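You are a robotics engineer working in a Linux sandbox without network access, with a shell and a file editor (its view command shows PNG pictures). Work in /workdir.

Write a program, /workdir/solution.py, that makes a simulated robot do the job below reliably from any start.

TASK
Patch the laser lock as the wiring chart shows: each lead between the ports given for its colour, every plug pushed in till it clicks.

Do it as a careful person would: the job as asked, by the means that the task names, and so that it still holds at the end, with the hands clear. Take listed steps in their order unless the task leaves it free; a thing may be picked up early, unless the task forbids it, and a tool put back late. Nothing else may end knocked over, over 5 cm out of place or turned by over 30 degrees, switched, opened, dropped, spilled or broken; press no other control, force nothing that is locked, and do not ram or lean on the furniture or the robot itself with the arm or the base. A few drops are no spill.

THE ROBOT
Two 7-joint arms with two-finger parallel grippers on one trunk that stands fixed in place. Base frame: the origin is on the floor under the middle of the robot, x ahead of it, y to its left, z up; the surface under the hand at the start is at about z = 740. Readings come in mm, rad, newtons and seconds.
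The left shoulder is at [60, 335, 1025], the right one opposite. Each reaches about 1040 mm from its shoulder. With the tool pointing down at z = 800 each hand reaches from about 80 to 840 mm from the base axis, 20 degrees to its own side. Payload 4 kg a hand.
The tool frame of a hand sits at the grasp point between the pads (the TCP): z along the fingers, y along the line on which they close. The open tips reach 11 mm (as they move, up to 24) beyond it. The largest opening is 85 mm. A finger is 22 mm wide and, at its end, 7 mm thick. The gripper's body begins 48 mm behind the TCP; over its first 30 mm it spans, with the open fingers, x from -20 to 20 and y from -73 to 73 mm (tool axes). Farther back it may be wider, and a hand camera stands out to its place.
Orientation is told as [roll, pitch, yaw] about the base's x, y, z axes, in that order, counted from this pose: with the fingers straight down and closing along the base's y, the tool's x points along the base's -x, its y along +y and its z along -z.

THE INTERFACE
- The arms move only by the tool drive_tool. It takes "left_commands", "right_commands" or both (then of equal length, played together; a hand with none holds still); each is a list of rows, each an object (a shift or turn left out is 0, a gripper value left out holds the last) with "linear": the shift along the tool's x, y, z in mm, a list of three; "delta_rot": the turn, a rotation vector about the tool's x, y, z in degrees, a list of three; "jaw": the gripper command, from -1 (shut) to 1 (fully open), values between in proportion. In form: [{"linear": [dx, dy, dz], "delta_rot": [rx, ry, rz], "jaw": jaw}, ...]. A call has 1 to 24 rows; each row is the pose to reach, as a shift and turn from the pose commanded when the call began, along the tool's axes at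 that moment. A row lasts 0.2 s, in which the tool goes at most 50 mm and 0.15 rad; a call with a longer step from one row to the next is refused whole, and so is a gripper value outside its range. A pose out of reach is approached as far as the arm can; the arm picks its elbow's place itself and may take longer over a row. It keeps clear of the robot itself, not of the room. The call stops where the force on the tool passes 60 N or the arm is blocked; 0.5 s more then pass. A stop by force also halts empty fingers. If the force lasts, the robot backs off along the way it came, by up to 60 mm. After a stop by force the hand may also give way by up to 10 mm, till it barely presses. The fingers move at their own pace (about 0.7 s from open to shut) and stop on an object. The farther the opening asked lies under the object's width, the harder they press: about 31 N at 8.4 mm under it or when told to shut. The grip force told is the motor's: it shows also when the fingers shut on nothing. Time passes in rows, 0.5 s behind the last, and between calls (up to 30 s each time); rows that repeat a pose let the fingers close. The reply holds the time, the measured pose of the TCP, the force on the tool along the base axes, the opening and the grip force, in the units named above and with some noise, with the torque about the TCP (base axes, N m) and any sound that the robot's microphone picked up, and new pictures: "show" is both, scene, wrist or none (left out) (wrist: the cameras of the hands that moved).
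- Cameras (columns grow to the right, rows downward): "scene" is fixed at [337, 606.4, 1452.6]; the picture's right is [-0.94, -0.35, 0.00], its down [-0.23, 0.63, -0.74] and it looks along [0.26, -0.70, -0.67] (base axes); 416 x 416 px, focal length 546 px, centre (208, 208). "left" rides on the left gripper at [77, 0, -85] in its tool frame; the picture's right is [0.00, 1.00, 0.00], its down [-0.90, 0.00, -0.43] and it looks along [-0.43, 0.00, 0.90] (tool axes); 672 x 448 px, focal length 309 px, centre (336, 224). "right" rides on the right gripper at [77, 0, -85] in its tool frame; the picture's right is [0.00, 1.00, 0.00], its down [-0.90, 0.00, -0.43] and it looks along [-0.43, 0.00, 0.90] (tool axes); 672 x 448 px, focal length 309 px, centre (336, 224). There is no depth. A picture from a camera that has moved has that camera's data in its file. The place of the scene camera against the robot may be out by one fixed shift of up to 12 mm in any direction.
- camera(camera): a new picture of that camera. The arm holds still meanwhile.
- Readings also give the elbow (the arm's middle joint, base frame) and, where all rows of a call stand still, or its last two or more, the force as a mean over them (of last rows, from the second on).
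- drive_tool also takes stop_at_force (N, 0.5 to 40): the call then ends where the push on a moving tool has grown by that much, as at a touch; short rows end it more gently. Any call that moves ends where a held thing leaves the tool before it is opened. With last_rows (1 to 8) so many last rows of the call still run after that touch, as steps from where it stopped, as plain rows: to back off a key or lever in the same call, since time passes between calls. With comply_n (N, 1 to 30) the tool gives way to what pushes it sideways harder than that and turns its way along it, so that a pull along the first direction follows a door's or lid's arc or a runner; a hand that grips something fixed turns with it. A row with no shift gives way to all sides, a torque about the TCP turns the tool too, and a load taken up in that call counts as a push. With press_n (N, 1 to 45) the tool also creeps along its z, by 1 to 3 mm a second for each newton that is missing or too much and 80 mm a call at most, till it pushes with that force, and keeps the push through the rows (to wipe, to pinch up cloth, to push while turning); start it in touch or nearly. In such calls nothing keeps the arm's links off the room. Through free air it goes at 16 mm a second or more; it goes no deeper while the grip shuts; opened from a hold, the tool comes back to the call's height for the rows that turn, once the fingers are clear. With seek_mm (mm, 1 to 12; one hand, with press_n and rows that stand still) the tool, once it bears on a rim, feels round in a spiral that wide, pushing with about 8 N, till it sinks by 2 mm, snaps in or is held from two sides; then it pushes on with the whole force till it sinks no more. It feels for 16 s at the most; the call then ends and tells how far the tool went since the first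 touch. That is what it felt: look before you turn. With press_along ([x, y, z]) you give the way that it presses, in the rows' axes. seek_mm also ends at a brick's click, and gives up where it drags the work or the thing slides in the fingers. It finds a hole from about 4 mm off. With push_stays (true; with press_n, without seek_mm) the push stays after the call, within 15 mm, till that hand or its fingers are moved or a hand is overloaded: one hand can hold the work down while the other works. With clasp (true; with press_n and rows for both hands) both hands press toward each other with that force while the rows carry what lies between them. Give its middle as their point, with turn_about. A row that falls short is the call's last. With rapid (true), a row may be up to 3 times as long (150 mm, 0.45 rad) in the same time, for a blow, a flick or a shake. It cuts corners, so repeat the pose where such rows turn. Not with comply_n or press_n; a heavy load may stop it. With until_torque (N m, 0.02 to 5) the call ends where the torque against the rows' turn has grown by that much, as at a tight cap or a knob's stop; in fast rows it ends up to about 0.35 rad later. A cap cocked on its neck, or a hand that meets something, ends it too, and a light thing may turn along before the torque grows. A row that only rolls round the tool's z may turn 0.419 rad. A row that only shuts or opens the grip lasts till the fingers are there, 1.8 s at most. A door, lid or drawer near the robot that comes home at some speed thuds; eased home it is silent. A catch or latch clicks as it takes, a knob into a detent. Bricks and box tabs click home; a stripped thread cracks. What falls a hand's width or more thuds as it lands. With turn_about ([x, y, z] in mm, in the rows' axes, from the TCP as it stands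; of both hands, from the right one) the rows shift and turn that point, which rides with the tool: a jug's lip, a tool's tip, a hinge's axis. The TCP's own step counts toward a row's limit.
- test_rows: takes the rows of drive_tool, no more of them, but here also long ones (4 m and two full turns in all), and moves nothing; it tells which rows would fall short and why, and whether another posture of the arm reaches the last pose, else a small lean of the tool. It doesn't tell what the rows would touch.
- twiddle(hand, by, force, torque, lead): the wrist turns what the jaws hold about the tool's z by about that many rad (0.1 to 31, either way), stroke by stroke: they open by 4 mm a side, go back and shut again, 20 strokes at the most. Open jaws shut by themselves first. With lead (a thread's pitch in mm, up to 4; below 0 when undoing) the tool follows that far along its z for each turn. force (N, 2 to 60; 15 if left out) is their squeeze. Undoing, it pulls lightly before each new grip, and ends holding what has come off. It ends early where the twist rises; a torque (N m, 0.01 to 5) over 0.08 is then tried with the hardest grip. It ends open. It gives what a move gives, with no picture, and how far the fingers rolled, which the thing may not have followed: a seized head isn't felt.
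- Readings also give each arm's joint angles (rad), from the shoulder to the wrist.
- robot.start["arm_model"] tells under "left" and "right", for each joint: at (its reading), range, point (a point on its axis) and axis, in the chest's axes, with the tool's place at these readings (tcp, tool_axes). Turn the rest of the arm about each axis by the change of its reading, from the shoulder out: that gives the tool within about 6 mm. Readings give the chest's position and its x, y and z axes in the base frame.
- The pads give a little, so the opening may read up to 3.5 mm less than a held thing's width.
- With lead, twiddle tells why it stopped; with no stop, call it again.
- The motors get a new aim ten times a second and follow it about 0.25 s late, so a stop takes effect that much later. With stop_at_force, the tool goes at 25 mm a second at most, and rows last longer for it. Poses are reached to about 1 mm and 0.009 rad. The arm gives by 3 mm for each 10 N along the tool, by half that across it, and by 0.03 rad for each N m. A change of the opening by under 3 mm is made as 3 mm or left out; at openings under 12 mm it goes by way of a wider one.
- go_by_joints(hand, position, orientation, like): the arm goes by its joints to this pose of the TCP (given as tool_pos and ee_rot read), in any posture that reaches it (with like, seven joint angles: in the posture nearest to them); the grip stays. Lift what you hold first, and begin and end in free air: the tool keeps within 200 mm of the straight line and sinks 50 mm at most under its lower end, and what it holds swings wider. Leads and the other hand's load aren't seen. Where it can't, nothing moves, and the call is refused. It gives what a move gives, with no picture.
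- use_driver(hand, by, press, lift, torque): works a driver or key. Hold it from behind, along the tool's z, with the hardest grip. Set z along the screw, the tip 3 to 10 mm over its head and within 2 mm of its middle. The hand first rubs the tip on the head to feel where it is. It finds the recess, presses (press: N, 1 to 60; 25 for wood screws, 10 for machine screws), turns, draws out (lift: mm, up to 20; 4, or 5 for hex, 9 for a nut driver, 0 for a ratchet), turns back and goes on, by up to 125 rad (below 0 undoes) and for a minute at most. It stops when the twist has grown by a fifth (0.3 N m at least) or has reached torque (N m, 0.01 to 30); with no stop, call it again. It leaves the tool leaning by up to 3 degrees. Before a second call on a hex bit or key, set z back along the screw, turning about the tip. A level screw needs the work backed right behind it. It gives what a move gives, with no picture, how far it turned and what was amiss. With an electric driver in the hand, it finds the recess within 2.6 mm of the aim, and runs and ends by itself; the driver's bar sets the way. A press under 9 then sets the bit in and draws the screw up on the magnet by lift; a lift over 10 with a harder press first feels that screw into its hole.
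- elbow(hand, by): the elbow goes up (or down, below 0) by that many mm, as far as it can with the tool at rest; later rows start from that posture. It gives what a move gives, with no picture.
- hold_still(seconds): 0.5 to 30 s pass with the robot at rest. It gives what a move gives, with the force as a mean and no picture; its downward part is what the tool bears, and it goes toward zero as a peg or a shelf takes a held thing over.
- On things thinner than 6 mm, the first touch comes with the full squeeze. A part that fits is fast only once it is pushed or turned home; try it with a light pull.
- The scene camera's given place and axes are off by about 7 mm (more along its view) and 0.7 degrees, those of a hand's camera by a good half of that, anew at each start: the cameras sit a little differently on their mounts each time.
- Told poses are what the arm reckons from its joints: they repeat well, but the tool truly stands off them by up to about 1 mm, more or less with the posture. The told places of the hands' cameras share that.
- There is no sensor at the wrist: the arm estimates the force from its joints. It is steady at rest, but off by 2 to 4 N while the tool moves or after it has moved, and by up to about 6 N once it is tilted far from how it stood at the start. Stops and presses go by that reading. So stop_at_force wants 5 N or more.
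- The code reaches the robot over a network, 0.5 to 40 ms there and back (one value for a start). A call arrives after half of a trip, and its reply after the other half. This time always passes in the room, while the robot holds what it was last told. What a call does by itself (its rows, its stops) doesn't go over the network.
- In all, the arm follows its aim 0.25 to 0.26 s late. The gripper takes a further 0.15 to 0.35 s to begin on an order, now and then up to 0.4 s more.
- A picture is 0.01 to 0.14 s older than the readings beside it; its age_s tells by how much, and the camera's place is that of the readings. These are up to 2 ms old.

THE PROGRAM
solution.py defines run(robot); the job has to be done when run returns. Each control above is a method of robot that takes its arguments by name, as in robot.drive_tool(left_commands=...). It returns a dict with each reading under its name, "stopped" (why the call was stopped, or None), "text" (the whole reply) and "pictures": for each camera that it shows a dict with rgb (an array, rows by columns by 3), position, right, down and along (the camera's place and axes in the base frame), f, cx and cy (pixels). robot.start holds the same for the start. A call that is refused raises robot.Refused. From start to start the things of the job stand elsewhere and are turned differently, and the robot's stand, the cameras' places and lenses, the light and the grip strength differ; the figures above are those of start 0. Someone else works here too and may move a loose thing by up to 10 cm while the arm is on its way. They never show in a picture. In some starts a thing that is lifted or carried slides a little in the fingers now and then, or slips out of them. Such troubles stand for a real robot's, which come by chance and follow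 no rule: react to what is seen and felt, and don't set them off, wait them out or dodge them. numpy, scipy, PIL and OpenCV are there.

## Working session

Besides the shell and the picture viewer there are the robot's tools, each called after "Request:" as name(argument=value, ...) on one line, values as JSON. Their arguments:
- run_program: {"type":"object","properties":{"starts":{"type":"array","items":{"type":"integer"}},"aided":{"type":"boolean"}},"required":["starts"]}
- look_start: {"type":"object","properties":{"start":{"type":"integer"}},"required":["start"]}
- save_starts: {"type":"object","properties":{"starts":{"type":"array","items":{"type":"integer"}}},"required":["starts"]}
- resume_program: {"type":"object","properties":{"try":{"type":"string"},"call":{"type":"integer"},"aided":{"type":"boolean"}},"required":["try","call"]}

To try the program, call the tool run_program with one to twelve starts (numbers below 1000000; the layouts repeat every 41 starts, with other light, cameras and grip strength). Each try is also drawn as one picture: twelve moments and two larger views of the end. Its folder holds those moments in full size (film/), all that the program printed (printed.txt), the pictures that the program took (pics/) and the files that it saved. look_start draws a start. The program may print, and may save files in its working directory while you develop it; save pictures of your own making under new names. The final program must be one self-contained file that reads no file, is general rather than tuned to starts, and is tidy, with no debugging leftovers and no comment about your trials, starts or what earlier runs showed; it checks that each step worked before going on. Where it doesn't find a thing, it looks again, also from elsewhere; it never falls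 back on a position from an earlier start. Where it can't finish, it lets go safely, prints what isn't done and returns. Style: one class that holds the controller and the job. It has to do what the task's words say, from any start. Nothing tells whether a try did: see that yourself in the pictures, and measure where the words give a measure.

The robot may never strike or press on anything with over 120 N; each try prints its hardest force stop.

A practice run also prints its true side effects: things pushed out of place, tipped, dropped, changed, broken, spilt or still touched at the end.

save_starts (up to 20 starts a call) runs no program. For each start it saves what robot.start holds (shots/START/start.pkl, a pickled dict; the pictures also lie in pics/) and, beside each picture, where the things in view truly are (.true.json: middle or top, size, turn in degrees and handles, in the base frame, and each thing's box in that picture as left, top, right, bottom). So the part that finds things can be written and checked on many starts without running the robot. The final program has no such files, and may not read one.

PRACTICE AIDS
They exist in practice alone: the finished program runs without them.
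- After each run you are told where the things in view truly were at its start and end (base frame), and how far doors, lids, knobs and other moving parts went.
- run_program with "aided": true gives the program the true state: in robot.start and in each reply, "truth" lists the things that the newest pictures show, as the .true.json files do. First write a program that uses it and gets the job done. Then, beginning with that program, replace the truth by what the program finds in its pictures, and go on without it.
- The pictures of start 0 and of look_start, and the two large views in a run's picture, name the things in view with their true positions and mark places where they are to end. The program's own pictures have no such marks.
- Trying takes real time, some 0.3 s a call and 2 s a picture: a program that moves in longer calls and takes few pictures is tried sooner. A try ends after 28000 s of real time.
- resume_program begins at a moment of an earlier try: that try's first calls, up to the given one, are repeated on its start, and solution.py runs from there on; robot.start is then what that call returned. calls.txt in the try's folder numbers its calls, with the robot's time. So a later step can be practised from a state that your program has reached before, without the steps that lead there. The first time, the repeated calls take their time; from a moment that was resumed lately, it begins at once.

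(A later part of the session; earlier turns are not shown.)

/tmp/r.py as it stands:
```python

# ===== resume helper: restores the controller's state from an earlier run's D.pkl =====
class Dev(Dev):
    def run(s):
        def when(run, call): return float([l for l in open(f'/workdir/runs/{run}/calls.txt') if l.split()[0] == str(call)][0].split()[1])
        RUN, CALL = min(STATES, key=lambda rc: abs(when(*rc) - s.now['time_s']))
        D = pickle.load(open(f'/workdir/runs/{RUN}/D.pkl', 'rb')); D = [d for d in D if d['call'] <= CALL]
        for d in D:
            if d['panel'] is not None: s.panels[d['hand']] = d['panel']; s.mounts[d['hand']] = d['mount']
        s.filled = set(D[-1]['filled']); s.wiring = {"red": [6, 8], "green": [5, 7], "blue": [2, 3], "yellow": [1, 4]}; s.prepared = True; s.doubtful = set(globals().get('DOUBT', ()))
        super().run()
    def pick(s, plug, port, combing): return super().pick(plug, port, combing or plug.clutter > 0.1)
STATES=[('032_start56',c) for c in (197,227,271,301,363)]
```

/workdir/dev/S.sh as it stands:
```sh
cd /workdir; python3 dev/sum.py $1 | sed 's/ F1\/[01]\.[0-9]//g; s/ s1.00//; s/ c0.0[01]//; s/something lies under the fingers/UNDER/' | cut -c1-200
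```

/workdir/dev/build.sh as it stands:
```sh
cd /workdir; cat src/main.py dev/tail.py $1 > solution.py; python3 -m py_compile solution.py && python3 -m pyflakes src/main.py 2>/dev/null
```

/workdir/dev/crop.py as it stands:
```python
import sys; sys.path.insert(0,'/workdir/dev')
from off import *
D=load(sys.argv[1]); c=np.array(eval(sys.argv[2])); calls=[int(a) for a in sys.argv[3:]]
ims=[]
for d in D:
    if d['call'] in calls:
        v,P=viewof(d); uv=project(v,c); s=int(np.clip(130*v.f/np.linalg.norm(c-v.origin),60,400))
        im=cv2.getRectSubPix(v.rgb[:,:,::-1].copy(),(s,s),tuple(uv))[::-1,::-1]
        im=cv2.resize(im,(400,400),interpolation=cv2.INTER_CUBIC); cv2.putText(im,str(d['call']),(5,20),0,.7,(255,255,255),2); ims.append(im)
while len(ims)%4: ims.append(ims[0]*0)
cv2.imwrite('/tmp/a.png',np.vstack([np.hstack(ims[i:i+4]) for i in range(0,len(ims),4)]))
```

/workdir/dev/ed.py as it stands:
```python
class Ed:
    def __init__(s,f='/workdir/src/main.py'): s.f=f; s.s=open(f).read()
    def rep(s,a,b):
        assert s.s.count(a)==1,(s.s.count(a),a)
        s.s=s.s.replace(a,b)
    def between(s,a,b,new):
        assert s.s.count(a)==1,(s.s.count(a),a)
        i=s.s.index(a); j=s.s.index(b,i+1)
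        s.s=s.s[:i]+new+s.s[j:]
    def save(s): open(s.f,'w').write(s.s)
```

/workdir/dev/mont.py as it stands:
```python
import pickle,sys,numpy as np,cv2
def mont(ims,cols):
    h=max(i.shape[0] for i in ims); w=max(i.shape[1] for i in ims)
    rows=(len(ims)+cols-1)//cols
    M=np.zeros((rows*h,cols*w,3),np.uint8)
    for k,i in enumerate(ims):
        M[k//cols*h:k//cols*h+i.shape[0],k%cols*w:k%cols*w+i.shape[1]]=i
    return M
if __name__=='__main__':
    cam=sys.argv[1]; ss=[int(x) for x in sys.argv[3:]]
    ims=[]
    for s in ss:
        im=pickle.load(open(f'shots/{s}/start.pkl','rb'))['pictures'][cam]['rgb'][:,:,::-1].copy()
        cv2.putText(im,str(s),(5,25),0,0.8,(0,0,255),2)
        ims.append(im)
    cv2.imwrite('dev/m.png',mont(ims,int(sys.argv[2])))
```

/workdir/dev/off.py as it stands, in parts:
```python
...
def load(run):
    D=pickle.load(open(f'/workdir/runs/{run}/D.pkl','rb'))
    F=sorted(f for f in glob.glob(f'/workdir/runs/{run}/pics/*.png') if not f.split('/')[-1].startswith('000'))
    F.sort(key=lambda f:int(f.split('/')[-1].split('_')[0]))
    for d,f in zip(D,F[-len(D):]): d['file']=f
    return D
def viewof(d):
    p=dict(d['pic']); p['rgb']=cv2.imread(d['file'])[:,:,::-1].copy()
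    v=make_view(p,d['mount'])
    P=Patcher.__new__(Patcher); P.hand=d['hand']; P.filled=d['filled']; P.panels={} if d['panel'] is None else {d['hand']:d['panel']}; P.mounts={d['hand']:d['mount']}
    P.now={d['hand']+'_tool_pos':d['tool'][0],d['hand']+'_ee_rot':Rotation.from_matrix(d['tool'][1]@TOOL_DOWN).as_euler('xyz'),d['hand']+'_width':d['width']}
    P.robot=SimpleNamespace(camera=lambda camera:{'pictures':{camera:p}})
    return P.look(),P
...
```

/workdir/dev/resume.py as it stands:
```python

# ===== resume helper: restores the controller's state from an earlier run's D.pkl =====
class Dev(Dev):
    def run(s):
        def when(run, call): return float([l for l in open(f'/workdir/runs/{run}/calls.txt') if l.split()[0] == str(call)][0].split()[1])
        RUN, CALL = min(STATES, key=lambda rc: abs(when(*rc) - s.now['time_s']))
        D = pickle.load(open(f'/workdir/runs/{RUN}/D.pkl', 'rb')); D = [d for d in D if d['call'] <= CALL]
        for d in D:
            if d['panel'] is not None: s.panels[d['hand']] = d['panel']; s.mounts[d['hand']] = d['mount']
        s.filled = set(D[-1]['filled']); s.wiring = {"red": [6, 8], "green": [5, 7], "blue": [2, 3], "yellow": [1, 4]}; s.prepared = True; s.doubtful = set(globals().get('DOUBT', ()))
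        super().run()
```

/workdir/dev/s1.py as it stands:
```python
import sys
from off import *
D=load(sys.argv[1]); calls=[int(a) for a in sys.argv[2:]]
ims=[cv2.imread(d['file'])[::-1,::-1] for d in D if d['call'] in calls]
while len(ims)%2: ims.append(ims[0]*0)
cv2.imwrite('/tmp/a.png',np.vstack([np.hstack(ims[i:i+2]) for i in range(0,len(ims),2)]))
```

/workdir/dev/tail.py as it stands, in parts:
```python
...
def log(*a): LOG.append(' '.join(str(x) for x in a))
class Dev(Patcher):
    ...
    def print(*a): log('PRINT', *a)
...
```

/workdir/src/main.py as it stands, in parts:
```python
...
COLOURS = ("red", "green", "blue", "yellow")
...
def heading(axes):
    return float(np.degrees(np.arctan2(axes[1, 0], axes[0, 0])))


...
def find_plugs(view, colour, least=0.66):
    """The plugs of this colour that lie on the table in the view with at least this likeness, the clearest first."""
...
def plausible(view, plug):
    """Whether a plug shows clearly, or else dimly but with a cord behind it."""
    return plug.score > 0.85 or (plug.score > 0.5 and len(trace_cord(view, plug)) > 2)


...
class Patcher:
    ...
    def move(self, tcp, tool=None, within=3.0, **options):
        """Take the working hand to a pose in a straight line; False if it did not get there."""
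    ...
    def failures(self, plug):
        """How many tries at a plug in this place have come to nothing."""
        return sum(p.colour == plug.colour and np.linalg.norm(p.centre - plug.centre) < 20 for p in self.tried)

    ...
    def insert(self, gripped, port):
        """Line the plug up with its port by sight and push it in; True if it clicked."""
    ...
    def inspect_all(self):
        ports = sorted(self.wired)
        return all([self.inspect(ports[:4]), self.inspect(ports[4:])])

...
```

```bash
cd /workdir; ls runs | tail -4; diff src/v9.py src/main.py | head -150; bash dev/S.sh 035 | tail -1; python3 dev/sum.py 035 | tail -1 | cut -c150-400
```

```text
032_start58
033_start56
034_start56
035_start56
49,50c49,50
< LOOKOUTS = ((60, 0), (170, 0), (40, 200), (40, -200), (-30, 330), (-30, -330), (160, 250), (160, -250))
< ROUNDS = 32
---
> LOOKOUTS = ((85, 0), (170, 0), (40, 200), (40, -200), (-30, 330), (-30, -330), (160, 250), (160, -250))
> ROUNDS = 48
403,404c403,404
< def find_plugs(view, colour):
<     """The plugs of this colour that lie on the table in the view, the clearest first."""
---
> def find_plugs(view, colour, least=0.66):
>     """The plugs of this colour that lie on the table in the view with at least this likeness, the clearest first."""
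413c413
<     places = places[sample(mask, project(view, places[:, None] + 3.5 * directions[::3])).mean(1) > 0.6]
---
>     places = places[sample(mask, project(view, places[:, None] + 3.5 * directions[::3])).mean(1) > least - 0.06]
418c418
<         if not scores.size or scores.max() < 0.55:
---
>         if not scores.size or scores.max() < least - 0.11:
422c422
<         if plug.score > 0.66 and all(np.linalg.norm(plug.centre - p.centre) > 11 for p in plugs):
---
>         if plug.score > least and all(np.linalg.norm(plug.centre - p.centre) > 11 for p in plugs):
669a670,677
>     def add_plugs(self, plugs, view, **options):
>         """Add the wanted plugs that a view shows to a list that does not have them yet."""
>         for colour in filter(self.open_ports, self.wiring):
>             for plug in find_plugs(view, colour, **options):
>                 if all(np.linalg.norm(p.centre - plug.centre) > 11 for p in plugs if p.colour == colour):
>                     plug.clutter = plug_clutter(view, obstacles(view, plug), plug)[UNDER_FINGERS].mean()
>                     plugs.append(plug)
> 
672c680
<         plugs = []
---
>         views, plugs = [], []
680,685c688,689
<             view = self.look()
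<             for colour in filter(self.open_ports, self.wiring):
<                 for plug in find_plugs(view, colour):
<                     if all(np.linalg.norm(p.centre - plug.centre) > 11 for p in plugs if p.colour == colour):
<                         plug.clutter = plug_clutter(view, obstacles(view, plug), plug)[UNDER_FINGERS].mean()
<                         plugs.append(plug)
---
>             views.append(self.look())
>             self.add_plugs(plugs, views[-1])
687c691,694
<                 break
---
>                 return plugs
>         # A plug may lie half hidden under cords.
>         for view in views:
>             self.add_plugs(plugs, view, least=0.5)
804c811
<     def hover(self, plug, port, cover, straight):
---
>     def hover(self, plug, port, cover):
808d814
<         Parting can drag the plug along; if told so, they come straight down, open.
815d820
<         cover, opening = (0 * cover, OPENING) if straight else (cover, 0)
820c825
<         self.travel(np.r_[landing[:2], TRAVEL_HEIGHT], tool, opening)
---
>         self.travel(np.r_[landing[:2], TRAVEL_HEIGHT], tool, opening=0)
831c836,856
<     def pick(self, plug, port, straight):
---
>     def comb(self, plug, view, mask):
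>         """Set the open fingers down where there is room before a plug and slide them back, pushing its neighbours off."""
>         tcp, tool = self.grip_pose(plug)
>         yaw = heading(plug.axes)
>         shifts = [t * frame(yaw)[:, 0] for t in range(0, 49, 4)]
>         shifts = [shift for shift in shifts if self.clearance(tcp + shift, tool) > 2]
>         if not shifts:
>             raise Setback(f"there is no room for the fingers at the {plug.colour} plug")
>         boot = plug.centre + GRIP_PLACE * plug.axes[:, 0]
>         landing = tcp + UP + min(shifts, key=lambda shift: (clutter(view, mask, boot + shift, yaw)[UNDER_FINGERS].mean()
>                                                             + 0.0007 * np.linalg.norm(shift)))
>         self.travel(np.r_[landing[:2], TRAVEL_HEIGHT], tool)
>         if not self.move(landing, tool, stop_at_force=7):
>             if self.tcp[2] > landing[2] + 5:
>                 raise Setback(f"something lies under the fingers before the {plug.colour} plug")
>             self.drive(2 * UP)
>         self.reach(np.r_[tcp[:2], self.tcp[2]], tool, stop_at_force=7)
>         self.set_opening(OPENING + 14)
>         self.drive(opening=OPENING, rest=3)
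> 
>     def pick(self, plug, port, combing):
835c860,863
<         self.hover(plug, port, plug_clutter(above, obstacles(above, plug), plug), straight)
---
>         if combing:
>             self.comb(plug, above, obstacles(above, plug))
>         else:
>             self.hover(plug, port, plug_clutter(above, obstacles(above, plug), plug))
1054c1082
<         if (attempt == 1 and plug.clutter > 0.02) or self.clearance(*self.grip_pose(plug)) < 3:
---
>         if (attempt == 2 and plug.clutter > 0.02) or self.clearance(*self.grip_pose(plug)) < 3:
1057c1085
<         gripped = self.pick(plug, port, straight=attempt == 2)
---
>         gripped = self.pick(plug, port, combing=attempt == 1)
 #53 r[471, -77] y-57 ->6r H(-6,21,-22) H(-5,20,-25) F23 adv13 SHORT H(-1,20,-39) !#79 the red plug did not find its way into SERVO SLOW. STOP#81 STOP#82 G6:0.9 PRESS PINCH7 F16 adv2 ok G1:0.5 G2:0.4 
 STOP#81 STOP#82 F1/0.3 G6:0.9 PRESS PINCH7 F16 adv2 ok F1/0.3 G1:0.5 G2:0.4 G3:0.6 G4:0.2 G5:0.3 G6:-0.3 G7:1.4 G8:1.2
```

```bash
cd /workdir/dev; python3 crop.py 034_start56 "[410,-110,746.]" 6 37 70 82 99; cp /tmp/a.png /tmp/a1.png; python3 crop.py 035_start56 "[480,-100,750.]" 6 37 53; python3 - <<'EOF'
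import cv2,numpy as np
a=cv2.imread('/tmp/a1.png'); b=cv2.imread('/tmp/a.png')
a[400:800,400:1600]=b[:400,:1200]
cv2.imwrite('/tmp/a.png',a)
EOF
sed -n '/#53 LOOK/,/#90 LOOK/p' ../runs/035_start56/log.txt | sed 's/ q\[[^]]*\]//' | cut -c1-150 | head -60
```

```text
      #53 LOOK survey
   seen red [471.3 -77.2 746.6] yaw -57 pitch -0.3 score 1.00 0.005 
CHOOSE red [471.3 -77.2 746.6] yaw -57 pitch -0.3 score 1.00 0.005  6 right #53
      #54 drive r t667.3 p[484.9, -97.7, 889.5] r[ -0.3   0.  -56.7] F[-0.9 -1.4  1.4] w0.0
      #55 LOOK sight_plug
      #56 drive r t668.7 p[465.5, -72.2, 890.2] r[  0.  -10.  -50.6] F[-0.9 -0.8  0.9] w0.0
      #57 drive r t673.5 p[465.2, -71.2, 784.5] r[ -0.1  -9.9 -50.6] F[ 0.9 -1.   3.9] w0.0
      #58 drive r t675.2 p[465.3, -71.7, 784.4] r[ -0.1  -9.9 -50.6] F[ 1.3 -0.9  3.2] w22.6
      #59 LOOK pick
      #60 drive r t676.1 p[467.9, -73.7, 784.4] r[  0.   -9.9 -57.8] F[-1.  -0.3  1.8] w22.6
      #61 drive r t677.9 p[468.2, -74.3, 765.8] r[ -0.1  -9.9 -57.7] F[-1.5 -0.7  1.7] w22.6
      #62 drive r t679.4 p[468.4, -74.2, 766.0] r[  0.   -9.9 -57.7] F[-0.8 -1.1  2.3] w12.9
      #63 drive r t681.3 p[468.7, -74.3, 790.5] r[ -0.1 -10.  -57.7] F[-0.8 -0.5  0.9] w12.9
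      #64 LOOK bring
  HELD [-5.8  1.  21.1] tilt -22.1 prior [-4.7 -0.  20.8] red [474.6 -81.7 770.7] yaw -58 pitch -12.1 score 0.89 0.000 
      #65 drive r t683.8 p[468.3, -74.6, 835.2] r[  0.  -10.  -57.7] F[-0.9 -0.5 -1. ] w12.9
      #66 drive r t687.6 p[496.0, -151.6, 835.5] r[ -0.1 -22.3   0.4] F[-0.9  1.7 -0.1] w12.9
      #67 drive r t690.2 p[496.1, -152.2, 799.6] r[ -0.1 -22.3   0.3] F[-0.6 -0.5  1.3] w12.9
      #68 LOOK insert
  HELD [-5.3  1.  20.5] tilt -24.9 prior [-4.7 -0.  20.8] red [ 508.8 -151.2  782.7] yaw -2 pitch -2.6 score 0.70 0.000 
      #69 drive r t692.2 p[519.1, -152.3, 798.3] r[ -0.2 -25.    1.4] F[-2.   0.7  2.3] w12.9
  PUSH
      #70 drive r t693.8 p[524.7, -152.1, 798.6] r[ -0.2 -25.    1.4] F[-1.  -0.1  2. ] w12.9
      #71 drive r t695.1 p[527.8, -152.7, 798.5] r[ -0.2 -25.    1.4] F[ 0.  -1.5  1.9] w12.9
      #72 drive r t696.4 p[530.8, -152.5, 797.4] r[ -0.1 -24.8   1.5] F[-0.7  1.4 -0.5] w12.9
      #73 drive r t697.8 p[531.7, -152.4, 797.6] r[ -0.2 -24.7   1.5] F[-4.6  1.  -0.3] w12.9
      #74 drive r t699.1 p[532.7, -152.5, 797.6] r[ -0.1 -24.5   1.5] F[-7.9  1.5  1. ] w12.9
      #75 drive r t700.4 p[534.0, -152.6, 797.5] r[ -0.2 -24.5   1.6] F[-13.1   0.4   4. ] w12.9
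      #76 drive r t701.8 p[534.4, -152.6, 797.6] r[ -0.2 -24.2   1.7] F[-16.8   0.    3.3] w12.9
      #77 drive r t703.1 p[535.2, -152.5, 797.7] r[ -0.3 -24.    1.6] F[-21.5  -2.8   4.9] w12.9
      #78 drive r t704.5 p[537.8, -152.6, 797.2] r[ -0.2 -24.    1.7] F[-22.9  -2.4   5. ] w12.9
      #79 drive r t706.0 p[537.6, -152.6, 796.8] r[ -0.1 -25.    1.4] F[-3.8  1.4  0.5] w12.9
  PUSHED short
      #80 LOOK insert
  HELD [-0.9  0.9 19.6] tilt -38.6 prior [-4.7 -0.  20.8] red [ 546.7 -151.5  779.4] yaw -0 pitch -13.6 score 0.40 0.000 
PRINT Trying again: the red plug did not find its way into SERVO SLOW.
      #81 drive r t707.4 p[537.5, -152.4, 796.7] r[  0.  -25.6   1.2] F[-1.8  1.7  0.3] w12.9 stopped in row 1 (right hand): the force on the tool cha
      #82 drive r t708.4 p[537.6, -152.3, 797.0] r[ -0.1 -24.9   1.3] F[-2.6 -0.8  1.6] w12.9 stopped in row 2 (right hand): the force on the tool cha
      #83 drive r t710.0 p[537.6, -152.3, 797.0] r[ -0.1 -24.9   1.3] F[-1.9 -1.3  0.9] w22.6
      #84 drive r t711.3 p[537.0, -152.9, 890.6] r[ -0.1 -24.9   1.2] F[-0.4 -1.3  2.3] w22.6
      #85 drive r t713.6 p[399.0, -1.5, 979.6] r[  0.  -34.9   0.4] F[-2.3 -1.1  3.4] w85.0
      #86 LOOK find_panel
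  F1/0.3
      #87 drive r t715.9 p[535.7, -152.1, 889.9] r[ 0.2 -0.2  0. ] F[ 0.2 -0.3  0.8] w85.0
      #88 LOOK inspect
  G6:0.9
  PRESS
      #89 drive r t717.6 p[518.3, -151.2, 890.1] r[ 0.1  0.3 -0.1] F[-1.1  0.8  1.1] w22.6
      #90 drive r t722.1 p[517.5, -151.0, 797.1] r[0.1 0.3 0. ] F[-0.2 -0.5  1.9] w22.6
      #91 drive r t723.8 p[517.5, -151.3, 796.9] r[ 0.1  0.3 -0.1] F[-0.3 -0.6  2. ] w6.6
  PINCH7
  PUSH
      #92 drive r t725.3 p[517.6, -151.4, 796.2] r[-0.2  0.8 -0.1] F[-11.6  -3.5   4.1] w6.2
      #93 drive r t726.7 p[519.4, -151.3, 796.2] r[-0.2  1.   0. ] F[-15.6  -2.5   4. ] w6.6 heard: snap
      #94 drive r t728.0 p[519.2, -151.3, 795.7] r[0.  0.3 0. ] F[-2.1 -0.7  1.4] w6.6
  PUSHED click
      #95 drive r t729.6 p[519.9, -151.5, 796.1] r[0.  0.3 0. ] F[-0.7 -1.2  0.8] w22.6
      #96 drive r t731.0 p[520.2, -151.0, 889.8] r[0.1 0.3 0. ] F[ 0.5 -0.5  1.5] w22.6
      #97 drive r t733.4 p[400.0, 0.4, 979.5] r[ -0.3 -34.9  -0.1] F[-1.1 -0.9  2.3] w85.0
      #98 LOOK find_panel
```

View /tmp/a.png

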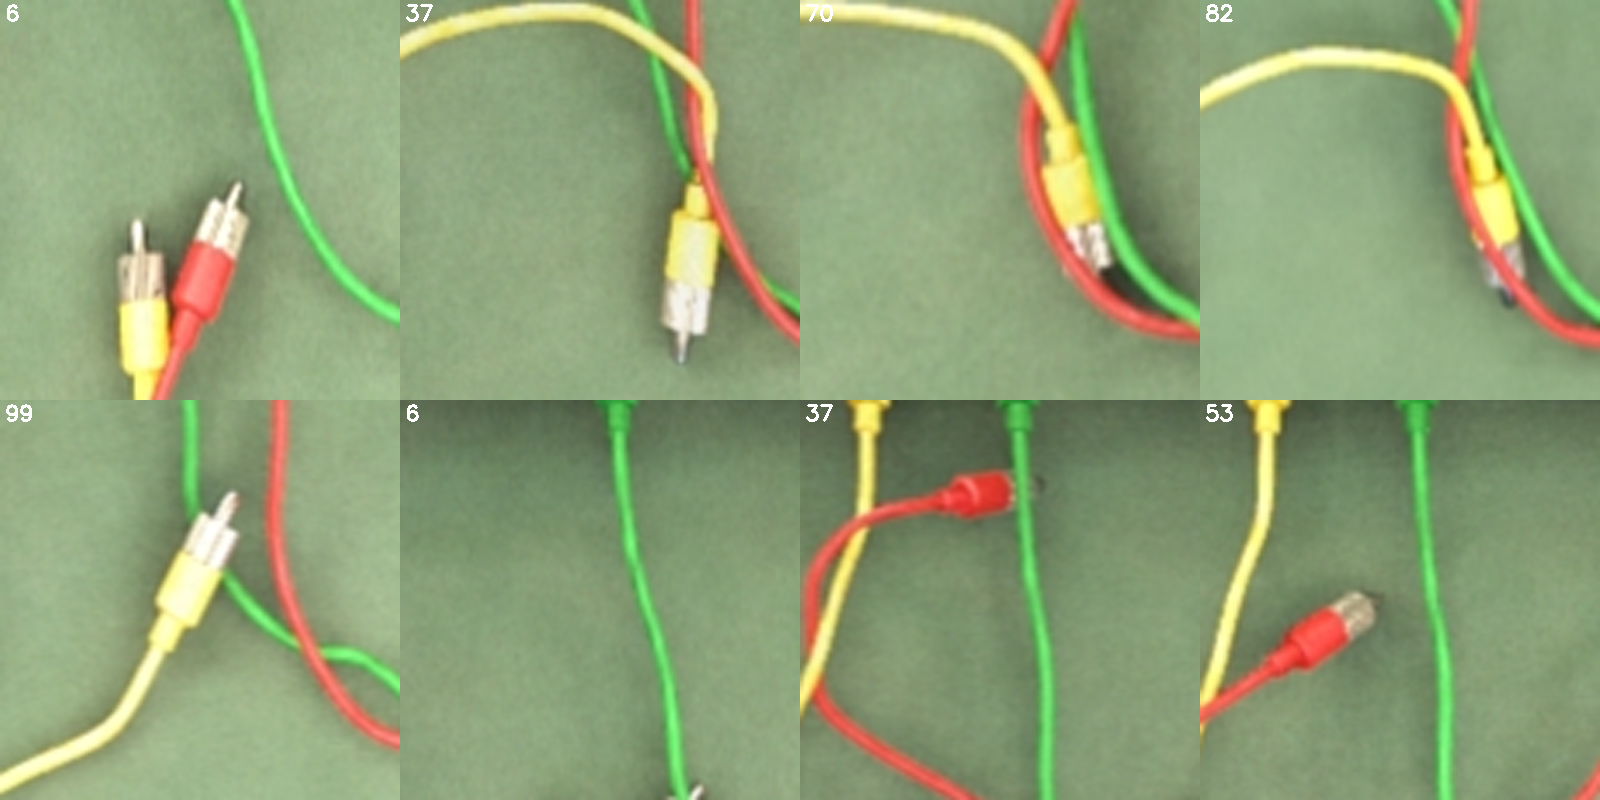

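```bash
cd /workdir/dev; cat > /tmp/t.py <<'EOF'
import sys; sys.path.insert(0,'/workdir/dev')
from off import *
from multiprocessing import Pool
W={"red": [6, 8], "green": [5, 7], "blue": [2, 3], "yellow": [1, 4]}
def job(a):
    run,d=a; v,P=viewof(d); out=[]
    for c in COLOURS:
        if set(W[c])<=d['filled']: continue
        A=find_plugs(v,c); B=find_plugs(v,c,0.5)
        for p in B:
            if all(np.linalg.norm(p.centre-q.centre)>11 for q in A): out.append((run,d['call'],c,p.centre.round(),round(heading(p.axes)),round(p.score,2),plausible(v,p)))
    return out
J=[]
for run in ['032_start54','032_start56','031_start105','032_start52','032_start49','032_start55']:
    J+=[(run,d) for d in load(run) if d['tag']=='survey' and (d['call']<300 or '105' in run and d['call']<460)]
with Pool(4) as p: R=p.map(job,J)
print(len(J))
for r in R:
    for x in r: print(*x)
EOF
time python3 /tmp/t.py
```

```text
104
032_start54 113 blue [381. 174. 747.] -76 0.63 True
032_start54 140 green [426.  16. 746.] 41 0.53 True
032_start54 140 blue [382. 176. 747.] -71 0.57 True
032_start54 167 blue [380. 176. 746.] -76 0.62 True
032_start54 195 blue [380. 176. 747.] -76 0.63 True
032_start54 222 blue [380. 176. 746.] -76 0.63 True
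032_start54 224 blue [380. 176. 746.] -74 0.68 True
032_start54 224 blue [484. 235. 747.] 141 0.52 True
032_start54 239 blue [381. 175. 746.] -76 0.74 True
032_start54 250 blue [380. 175. 746.] -76 0.65 True
032_start54 252 blue [380. 176. 747.] -74 0.68 True
032_start54 267 blue [381. 175. 746.] -76 0.75 True
032_start54 278 blue [380. 175. 746.] -75 0.64 True
032_start54 280 blue [380. 178. 747.] -75 0.66 True
032_start54 295 blue [381. 176. 746.] -76 0.75 True
031_start105 29 blue [385. 217. 747.] 9 0.57 False
031_start105 374 green [ 328. -220.  746.] 174 0.5 True
031_start105 406 green [ 475. -233.  747.] 12 0.65 True
031_start105 409 green [ 471. -219.  747.] -24 0.56 True
031_start105 418 green [ 393. -211.  746.] 72 0.55 False
031_start105 421 green [ 326. -217.  746.] -174 0.52 True
031_start105 440 green [ 381. -218.  746.] 151 0.53 True
031_start105 452 green [ 472. -220.  747.] 93 0.68 True
032_start52 168 green [ 392. -163.  746.] -77 0.54 True
032_start52 197 green [ 406. -197.  746.] 78 0.51 True
032_start52 226 green [ 458. -203.  746.] 91 0.53 True
032_start52 285 green [448. -50. 747.] 134 0.6 False
032_start49 57 blue [572. 273. 746.] -17 0.6 False
032_start55 29 red [ 466. -148.  746.] 27 0.56 False
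032_start55 29 red [ 492. -142.  746.] -170 0.53 True
032_start55 59 red [ 492. -143.  746.] -169 0.57 True
032_start55 59 red [ 466. -148.  746.] 27 0.56 False
032_start55 88 red [ 491. -143.  746.] -170 0.54 True
032_start55 88 red [ 466. -148.  746.] 27 0.53 False
032_start55 88 yellow [532. 153. 747.] -174 0.55 True
032_start55 118 red [ 492. -142.  746.] -170 0.56 True
032_start55 118 red [ 466. -148.  746.] 27 0.5 False
032_start55 118 green [ 425. -193.  746.] 144 0.57 False
032_start55 118 blue [435. 111. 747.] -71 0.61 True
032_start55 178 green [ 439. -202.  746.] -19 0.6 False
real	0m23.474s
user	0m44.748s
sys	0m1.176s
```

```bash
cd /workdir && cat > /tmp/e.py <<'EOF'
import sys; sys.path.insert(0,'/workdir/dev')
from ed import Ed
e=Ed()
e.rep('''        if not plugs:
            self.inspect_all()
            return
''','''        if all(self.failures(plug) >= len(TACTICS) for plug in plugs):
            # Nothing is left to try here, but a missing plug may be sitting in its port.
            self.tried.clear()
            self.inspect_all()
            return
''')
e.rep('''        attempt = self.failures(plug) % 3
''','''        tactic = TACTICS[self.failures(plug) % len(TACTICS)]
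''')
e.rep('if (attempt == 2 and plug.clutter > 0.02) or','if (tactic == "tug" and plug.clutter > 0.02) or')
e.rep('combing=attempt == 1)','combing=tactic == "comb")')
e.rep('(3 if plug.score > 0.75 else 1)','(len(TACTICS) if plug.score > 0.75 else 1)')
e.rep('''ROUNDS = 48
''','''# The ways of getting at a plug, in the order in which they are tried.
TACTICS = ("hover", "comb", "tug")
ROUNDS = 48
''')
e.rep('"""Set the open fingers down where there is room before a plug and slide them back, pushing its neighbours off."""','"""Set the open fingers down where there is room before a plug, and slide them back to part it from others."""')
e.save()
EOF
python3 /tmp/e.py; sed -i "s/D = pickle.load(open(f'\/workdir\/runs\/{RUN}\/D.pkl', 'rb')); D = \[d for d in D if d\['call'\] <= CALL\]/D = pickle.load(open(f'\/workdir\/runs\/{RUN}\/D.pkl', 'rb')); D = [d for d in D if d['call'] <= CALL + 1]/" dev/resume.py; cp dev/resume.py /tmp/r.py; cat >> /tmp/r.py <<'EOF'
STATES=[('032_start54',219)]
EOF
bash dev/build.sh /tmp/r.py; awk 'length>120{print FNR": "$0}' src/main.py; sed -n '218,222p' runs/032_start54/calls.txt; grep -n "#22[0-2] LOOK" runs/032_start54/log.txt
```

```text
218 352.2 s drive_tool
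219 354.3 s drive_tool
220 354.3 s camera
221 356.4 s drive_tool
222 356.4 s camera
294:      #220 LOOK find_panel
297:      #222 LOOK survey
```

Request:
resume_program(try="032_start54", call=219)

```text
start 54: the program ran to its end; ended at 430 s after 48 calls; force stops 0; side effects: none; picture: runs/036_start54/film.png
truly, at the start (base frame, mm): yellow patch lead middle [357.0, 90.0, 743.0]; yellow plug middle [462.0, 136.0, 746.0], turned -83.0 degrees; yellow plug middle [470.0, 71.0, 746.0], turned -83.0 degrees; blue patch lead middle [309.0, 287.0, 743.0]; blue plug middle [419.0, 254.0, 746.0], turned -123.0 degrees; blue plug middle [383.0, 199.0, 746.0], turned -123.0 degrees; green patch lead middle [361.0, -182.0, 743.0]; green plug middle [473.0, -157.0, 746.0], turned -94.0 degrees; green plug middle [468.0, -223.0, 746.0], turned -94.0 degrees; red patch lead middle [376.0, -5.0, 743.0]; red plug middle [489.0, 15.0, 746.0], turned -97.0 degrees; red plug middle [481.0, -50.0, 746.0], turned -97.0 degrees; heat shield middle [540.0, 485.0, 797.0], turned -90.0 degrees; lock chassis middle [630.0, 75.0, 790.0], turned -91.0 degrees; steel nozzle middle [415.0, 460.0, 762.0], turned -90.0 degrees; coil spacer middle [580.0, -337.0, 779.0], turned -90.0 degrees
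truly, at the end (base frame, mm): yellow patch lead middle [459.0, 144.0, 823.0]; yellow plug middle [540.0, 234.0, 781.0], turned -92.0 degrees; yellow plug middle [542.0, 95.0, 782.0], turned -89.0 degrees; blue patch lead middle [436.0, 174.0, 761.0]; blue plug middle [542.0, 187.0, 781.0], turned -90.0 degrees; blue plug middle [542.0, 141.0, 782.0], turned -89.0 degrees; green patch lead middle [437.0, 2.0, 761.0]; green plug middle [542.0, 49.0, 781.0], turned -89.0 degrees; green plug middle [545.0, -43.0, 781.0], turned -90.0 degrees; red patch lead middle [438.0, -45.0, 761.0]; red plug middle [543.0, 3.0, 782.0], turned -89.0 degrees; red plug middle [545.0, -89.0, 781.0], turned -89.0 degrees; heat shield middle [540.0, 485.0, 797.0], turned -90.0 degrees; steel nozzle middle [415.0, 460.0, 762.0], turned -90.0 degrees; trap coil middle [450.0, -379.0, 749.0], turned -86.0 degrees; coil spacer middle [580.0, -385.0, 779.0], turned -90.0 degrees
8 filled; t 430.1 ; notes 0
```

```bash
cd /workdir; bash dev/S.sh 036
```

```text
== 036_start54

 #6 b[380, 176] y-76 s0.66 c0.13 ->3r H(-6,22,-13) H(-5,21,-10) F22 adv9 ok F1/11.7 FOLLOW [-5.3 -4.3  0.   1.6] G1:1.1 G2:0.5 G3:0.1 G4:0.7 G5:1.6 G6:1.4 G7:0.6 G8:0.6
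```

```bash
cd /workdir; sed -n '/#6 LOOK/,/FOLLOW/p' runs/036_start54/log.txt | sed 's/ q\[[^]]*\]//' | cut -c1-130 | head -50; cd dev; python3 s1.py 036_start54 12 16 21 33 34 35; python3 - <<'EOF'
from off import *
print([(d['call'],d['tag']) for d in load('036_start54')])
EOF
```

```text
      #6 LOOK survey
   seen blue [379.7 175.7 746.5] yaw -76 pitch 0.2 score 0.66 0.129 
CHOOSE blue [379.7 175.7 746.5] yaw -76 pitch 0.2 score 0.66 0.129  3 right #6
      #7 drive r t367.9 p[385.6, 151.3, 890.0] r[  0.    0.2 -76.2] F[ 0.3 -0.4 -1.8] w0.0 head pan, tilt: [0.178, 0.976]
      #8 LOOK sight_plug
      #9 drive r t369.3 p[357.8, 179.8, 890.1] r[  0.   -9.8 -76.3] F[ 1.6 -0.1 -0.8] w0.0 head pan, tilt: [0.178, 0.976]
      #10 drive r t374.2 p[358.3, 179.6, 780.3] r[ -0.1 -10.3 -76.2] F[ 0.   0.8 -0.6] w0.0 head pan, tilt: [0.178, 0.976]
      #11 drive r t375.5 p[377.8, 183.9, 780.6] r[ -0.1 -10.2 -76.3] F[ 0.3 -0.4 -1. ] w0.0 head pan, tilt: [0.178, 0.976]
      #12 drive r t377.2 p[377.7, 183.9, 780.6] r[ -0.1 -10.2 -76.3] F[ 0.5 -0.5 -1.1] w36.8 head pan, tilt: [0.178, 0.976]
      #13 drive r t379.1 p[377.7, 183.9, 780.6] r[ -0.1 -10.2 -76.3] F[ 0.6 -0.5 -1.2] w22.9 head pan, tilt: [0.178, 0.976]
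      #14 LOOK pick
      #15 drive r t380.8 p[377.3, 184.6, 766.7] r[ -0.1  -9.7 -76.8] F[-0.1  0.   0.2] w22.9 head pan, tilt: [0.178, 0.976]
      #16 drive r t382.3 p[377.6, 184.6, 766.8] r[  0.   -9.7 -76.8] F[ 1.   0.9 -0.2] w12.8 head pan, tilt: [0.178, 0.976]
      #17 drive r t384.0 p[374.8, 211.5, 768.4] r[  0.2 -10.  -76.9] F[ 6.6 -3.4 -0.5] w12.8 head pan, tilt: [0.178, 0.976]
      #18 drive r t384.8 p[370.5, 215.2, 769.0] r[  0.1  -9.5 -76.9] F[ 5.7 -0.9 -1.8] w12.8 head pan, tilt: [0.178, 0.976]
      #19 drive r t386.7 p[369.7, 215.7, 793.6] r[ -0.1  -9.4 -76.8] F[ 4.2 -0.4 -2.1] w12.8 head pan, tilt: [0.178, 0.976]
      #20 LOOK bring
  HELD [-6.4 -0.7 21.8] tilt -12.9 prior [-5.2  0.  21.3] blue [371.3 206.  773.1] yaw -77 pitch -3.5 score 0.75 0.000 
      #21 drive r t389.1 p[373.1, 214.5, 835.1] r[  0.1  -9.6 -77.1] F[10.3 -0.8 -5.5] w12.8 head pan, tilt: [0.178, 0.976]
      #22 drive r t389.9 p[372.6, 214.0, 837.0] r[  0.1  -9.5 -77. ] F[12.3 -2.  -6.2] w12.8 head pan, tilt: [0.178, 0.976]
      #23 drive r t390.7 p[372.5, 215.0, 838.5] r[  0.   -9.6 -77. ] F[16.1 -3.9 -6.8] w12.8 head pan, tilt: [0.178, 0.976]
      #24 drive r t397.1 p[490.0, 152.5, 839.4] r[  0.6 -12.2   0.2] F[-0.1  0.  -1.1] w12.8 head pan, tilt: [0.178, 0.976]
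      #25 drive r t398.1 p[499.1, 145.7, 838.5] r[ -0.3 -12.8  -0.6] F[ 0.4  0.5 -2.2] w12.8 head pan, tilt: [0.178, 0.976]
      #26 drive r t400.6 p[499.5, 146.1, 801.4] r[ -0.3 -12.8  -0.6] F[ 0.9  0.5 -0. ] w12.8 head pan, tilt: [0.178, 0.976]
      #27 LOOK insert
  HELD [-4.9 -0.3 21.4] tilt -10.1 prior [-5.2  0.  21.3] blue [509.  145.5 781.6] yaw -1 pitch 2.7 score 0.70 0.000 
      #28 drive r t402.6 p[525.3, 145.6, 802.2] r[  0.  -10.4  -0.6] F[ 0.7  0.5 -1.4] w12.8 head pan, tilt: [0.178, 0.976]
  PUSH
      #29 drive r t404.1 p[529.8, 145.7, 802.4] r[ -0.1 -10.2  -0.5] F[-4.1 -1.4 -0.4] w12.8 head pan, tilt: [0.178, 0.976]
      #30 drive r t405.5 p[530.4, 145.5, 802.4] r[ -0.1 -10.1  -0.4] F[-6.7 -1.   0.6] w12.8 head pan, tilt: [0.178, 0.976]
      #31 drive r t406.8 p[531.5, 145.6, 802.6] r[-0.2 -9.8 -0.4] F[-9.9 -1.9  1.3] w12.8 head pan, tilt: [0.178, 0.976]
      #32 drive r t408.1 p[532.6, 145.6, 802.9] r[-0.3 -9.6 -0.4] F[-12.9  -3.6   2.1] w12.8 head pan, tilt: [0.178, 0.976]
      #33 drive r t409.4 p[533.0, 145.5, 803.1] r[-0.3 -9.4 -0.3] F[-15.1  -3.6   1.7] w12.8 head pan, tilt: [0.178, 0.976]
      #34 drive r t410.7 p[533.6, 145.5, 802.9] r[-0.3 -9.2 -0.2] F[-18.2  -4.3   2.1] w12.8 head pan, tilt: [0.178, 0.976]
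      #35 drive r t412.0 p[534.9, 145.8, 802.8] r[-0.4 -8.9 -0.1] F[-22.3  -4.5   2.5] w12.8 head pan, tilt: [0.178, 0.976]
      #36 drive r t413.3 p[539.0, 145.5, 802.5] r[-0.3 -9.   0. ] F[-18.6  -2.8   1. ] w12.8 head pan, tilt: [0.178, 0.976] heard:
      #37 drive r t414.8 p[538.6, 145.5, 802.1] r[  0.  -10.   -0.5] F[-2.   0.6 -2.5] w12.8 head pan, tilt: [0.178, 0.976]
  PUSHED click
      #38 drive r t416.3 p[539.5, 145.6, 803.0] r[  0.  -10.   -0.5] F[-1.2  0.8 -1.8] w23.2 head pan, tilt: [0.178, 0.976]
      #39 drive r t417.6 p[538.3, 146.5, 886.5] r[ -0.2 -10.   -0.4] F[ 0.2  4.5 -9.4] w23.2 head pan, tilt: [0.178, 0.976]
      #40 drive r t418.3 p[539.4, 146.6, 888.9] r[  0.  -10.3  -0.4] F[ -0.3   6.  -10.3] w23.2 head pan, tilt: [0.178, 0.976]
      #41 drive r t420.6 p[401.3, -0.9, 983.1] r[  0.2 -34.8  -0.1] F[ 0.2  0.6 -2. ] w85.3 head pan, tilt: [0.178, 0.976]
      #42 drive r t421.9 p[399.3, -0.3, 980.5] r[  0.3 -35.3  -0.2] F[ 0.4  1.6 -0.1] w85.3 head pan, tilt: [0.178, 0.976]
      #43 LOOK find_panel
  F1/11.7
  FOLLOW [-5.3 -4.3  0.   1.6]
[(4, 'find_panel'), (6, 'survey'), (8, 'sight_plug'), (14, 'pick'), (20, 'bring'), (27, 'insert'), (43, 'find_panel'), (45, 'inspect'), (47, 'inspect')]Traceback (most recent call last):
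  File "/workdir/dev/s1.py", line 6, in <module>
    cv2.imwrite('/tmp/a.png',np.vstack([np.hstack(ims[i:i+2]) for i in range(0,len(ims),2)]))
                             ~~~~~~~~~^^^^^^^^^^^^^^^^^^^^^^^^^^^^^^^^^^^^^^^^^^^^^^^^^^^^^^
    return _nx.concatenate(arrs, 0, dtype=dtype, casting=casting)
           ~~~~~~~~~~~~~~~^^^^^^^^^^^^^^^^^^^^^^^^^^^^^^^^^^^^^^^
ValueError: need at least one array to concatenate
```

```bash
cd /workdir/dev; python3 s1.py 036_start54 14 20 27 43
```

```text
(no output)
```

View /tmp/a.png

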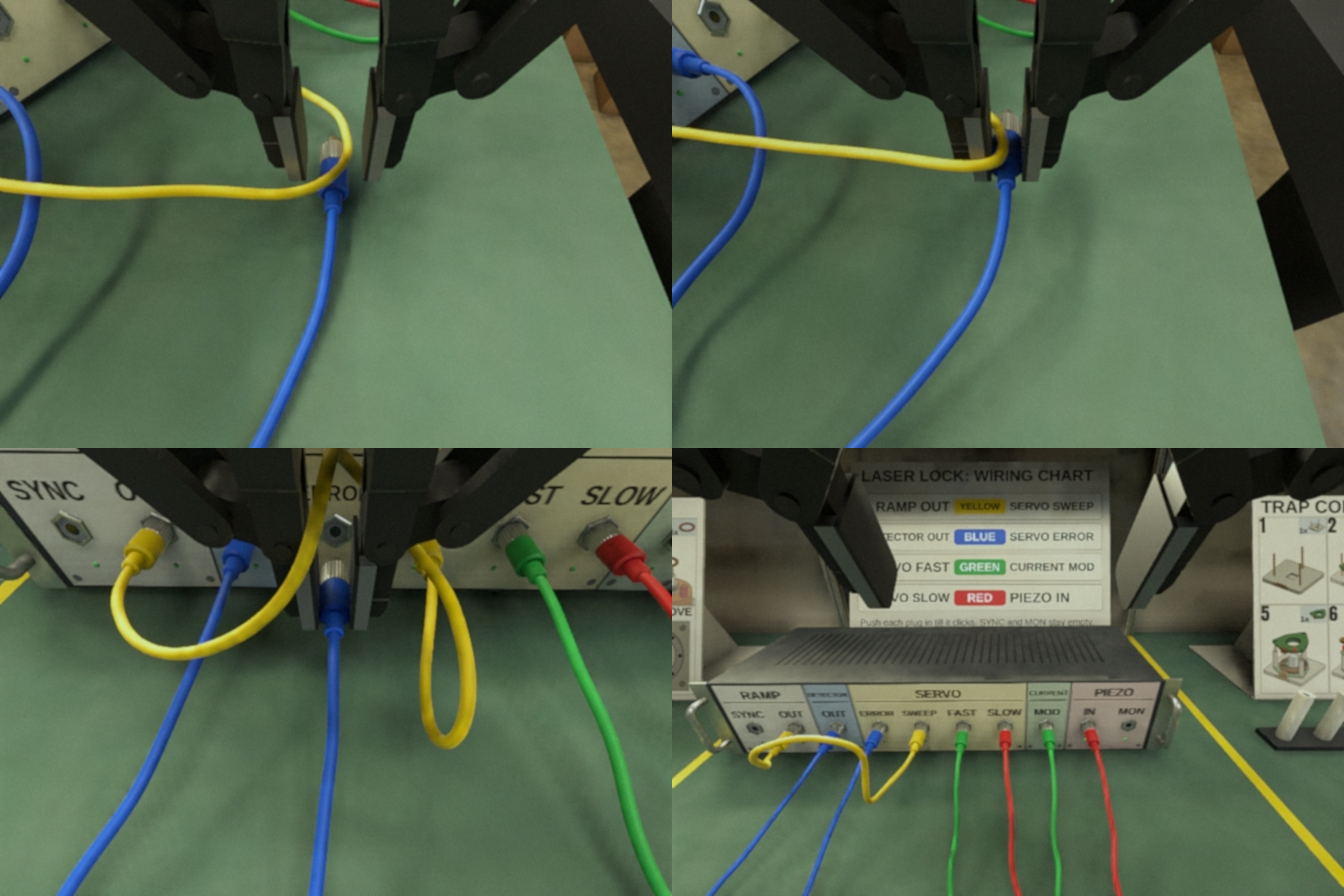

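```bash
cd /workdir; cat > /tmp/t.py <<'EOF'
import glob,re,numpy as np
A=[];B=[]
for run in sorted(glob.glob('runs/02[7-9]*')+glob.glob('runs/03*')):
    state=None; push=False
    for l in open(run+'/log.txt'):
        if 'LOOK pick' in l: state='pick'
        elif 'LOOK bring' in l: state='carry'
        elif l.startswith('  PUSHED') or l.startswith('PRINT') or 'LOOK find_panel' in l: state=None; push=False
        elif l.startswith('  PUSH'): push=True
        m=re.match(r'\s+#(\d+) (\w+) (\w) t([\d.]+) p\[(.*?)\] r\[(.*?)\] F\[(.*?)\] w([\d.-]+)',l)
        if m and not push:
            F=np.linalg.norm([float(x) for x in m[7].split()])
            (A if state and 11<float(m[8])<15 else B).append((round(F,1),run[5:],m[1],m[5],m[8]))
for X in (A,B):
    f=np.array([a[0] for a in X]); print(len(f),np.percentile(f,[50,90,99,99.9]))
    for a in sorted(X)[::-1][:14]: print('  ',*a)
EOF
python3 /tmp/t.py
```

```text
2093 [ 1.7    3.     4.916 13.854]
   17.9 036_start54 23 372.5, 215.0, 838.5 12.8
   15.6 032_start54 537 372.8, 215.8, 838.5 12.8
   13.9 036_start54 22 372.6, 214.0, 837.0 12.8
   13.4 032_start54 536 373.4, 215.9, 838.1 12.8
   11.7 036_start54 21 373.1, 214.5, 835.1 12.8
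   10.4 032_start54 535 373.9, 215.9, 836.5 12.8
   9.5 028_start33 246 467.2, 78.2, 795.0 12.8
   8.2 028_start33 245 467.2, 78.2, 795.0 12.8
   7.4 036_start54 17 374.8, 211.5, 768.4 12.8
   7.3 028_start33 244 467.2, 78.3, 795.0 12.8
   6.1 031_start101 395 354.2, -10.1, 769.0 12.8
   6.1 028_start32 156 406.1, 158.0, 770.1 12.7
   6.0 036_start54 18 370.5, 215.2, 769.0 12.8
   5.9 032_start52 296 418.0, -34.3, 769.0 12.8
5510 [ 1.7     3.1     4.8    11.7982]
   27.5 027_start26 175 565.4, 116.0, 804.6 12.8
   22.7 027_start22 94 453.0, 37.9, 802.4 12.9
   20.3 031_start101 442 481.9, -78.5, 890.4 22.7
   18.8 031_start101 441 477.9, -82.1, 879.6 22.7
   16.0 028_start32 157 398.1, 162.6, 777.5 0.0
   11.9 036_start54 40 539.4, 146.6, 888.9 23.2
   11.7 035_start56 46 376.2, -41.7, 769.8 2.3
   10.4 036_start54 39 538.3, 146.5, 886.5 23.2
   10.1 032_start54 554 539.7, 147.1, 888.8 23.2
   9.9 033_start56 31 511.8, -246.5, 766.8 0.8
   8.5 032_start54 553 538.4, 147.9, 886.9 23.2
   7.7 035_start56 45 377.2, -43.6, 769.9 2.3
   7.5 031_start105 394 428.8, -211.7, 768.7 3.2
   7.2 033_start56 212 451.5, -209.5, 771.2 2.0
```

```bash
cd /workdir && cat > /tmp/e.py <<'EOF'
import sys; sys.path.insert(0,'/workdir/dev')
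from ed import Ed
e=Ed()
e.rep('''        if not self.move(tcp, tool, stop_at_force=10, **options):
''','''        if not self.move(tcp, tool, stop_at_force=10, **options) or np.linalg.norm(self.force) > 12:
''')
e.save()
EOF
python3 /tmp/e.py; bash dev/build.sh /tmp/r.py
```

```text
(no output)
```

Request:
resume_program(try="032_start54", call=219)

```text
start 54: the program ran to its end; ended at 428 s after 46 calls; force stops 0; side effects: none; picture: runs/037_start54/film.png
truly, at the start (base frame, mm): yellow patch lead middle [357.0, 90.0, 743.0]; yellow plug middle [462.0, 136.0, 746.0], turned -83.0 degrees; yellow plug middle [470.0, 71.0, 746.0], turned -83.0 degrees; blue patch lead middle [309.0, 287.0, 743.0]; blue plug middle [419.0, 254.0, 746.0], turned -123.0 degrees; blue plug middle [383.0, 199.0, 746.0], turned -123.0 degrees; green patch lead middle [361.0, -182.0, 743.0]; green plug middle [473.0, -157.0, 746.0], turned -94.0 degrees; green plug middle [468.0, -223.0, 746.0], turned -94.0 degrees; red patch lead middle [376.0, -5.0, 743.0]; red plug middle [489.0, 15.0, 746.0], turned -97.0 degrees; red plug middle [481.0, -50.0, 746.0], turned -97.0 degrees; heat shield middle [540.0, 485.0, 797.0], turned -90.0 degrees; lock chassis middle [630.0, 75.0, 790.0], turned -91.0 degrees; steel nozzle middle [415.0, 460.0, 762.0], turned -90.0 degrees; coil spacer middle [580.0, -337.0, 779.0], turned -90.0 degrees
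truly, at the end (base frame, mm): yellow patch lead middle [462.0, 134.0, 828.0]; yellow plug middle [532.0, 230.0, 782.0], turned -89.0 degrees; yellow plug middle [538.0, 91.0, 782.0], turned -88.0 degrees; blue patch lead middle [429.0, 168.0, 761.0]; blue plug middle [535.0, 184.0, 781.0], turned -89.0 degrees; blue plug middle [536.0, 137.0, 782.0], turned -88.0 degrees; green patch lead middle [434.0, -5.0, 761.0]; green plug middle [539.0, 45.0, 781.0], turned -88.0 degrees; green plug middle [543.0, -47.0, 782.0], turned -88.0 degrees; red patch lead middle [436.0, -48.0, 761.0]; red plug middle [540.0, -1.0, 782.0], turned -88.0 degrees; red plug middle [544.0, -93.0, 781.0], turned -88.0 degrees; heat shield middle [540.0, 485.0, 797.0], turned -90.0 degrees; steel nozzle middle [415.0, 460.0, 762.0], turned -90.0 degrees; trap coil middle [450.0, -379.0, 749.0], turned -86.0 degrees; coil spacer middle [580.0, -385.0, 779.0], turned -90.0 degrees
8 filled; t 427.6 ; notes 0
```

```bash
cd /workdir; bash dev/S.sh 037
```

```text
== 037_start54

 #6 b[380, 176] y-76 s0.68 c0.05 ->3r H(-6,22,-14) H(-5,21,-10) F21 adv9 ok F1/20.8 FOLLOW [-9.5 -7.2  0.   2.8] G1:1.3 G2:0.8 G3:0.3 G4:0.4 G5:2.1 G6:1.6 G7:0.9 G8:0.9
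```

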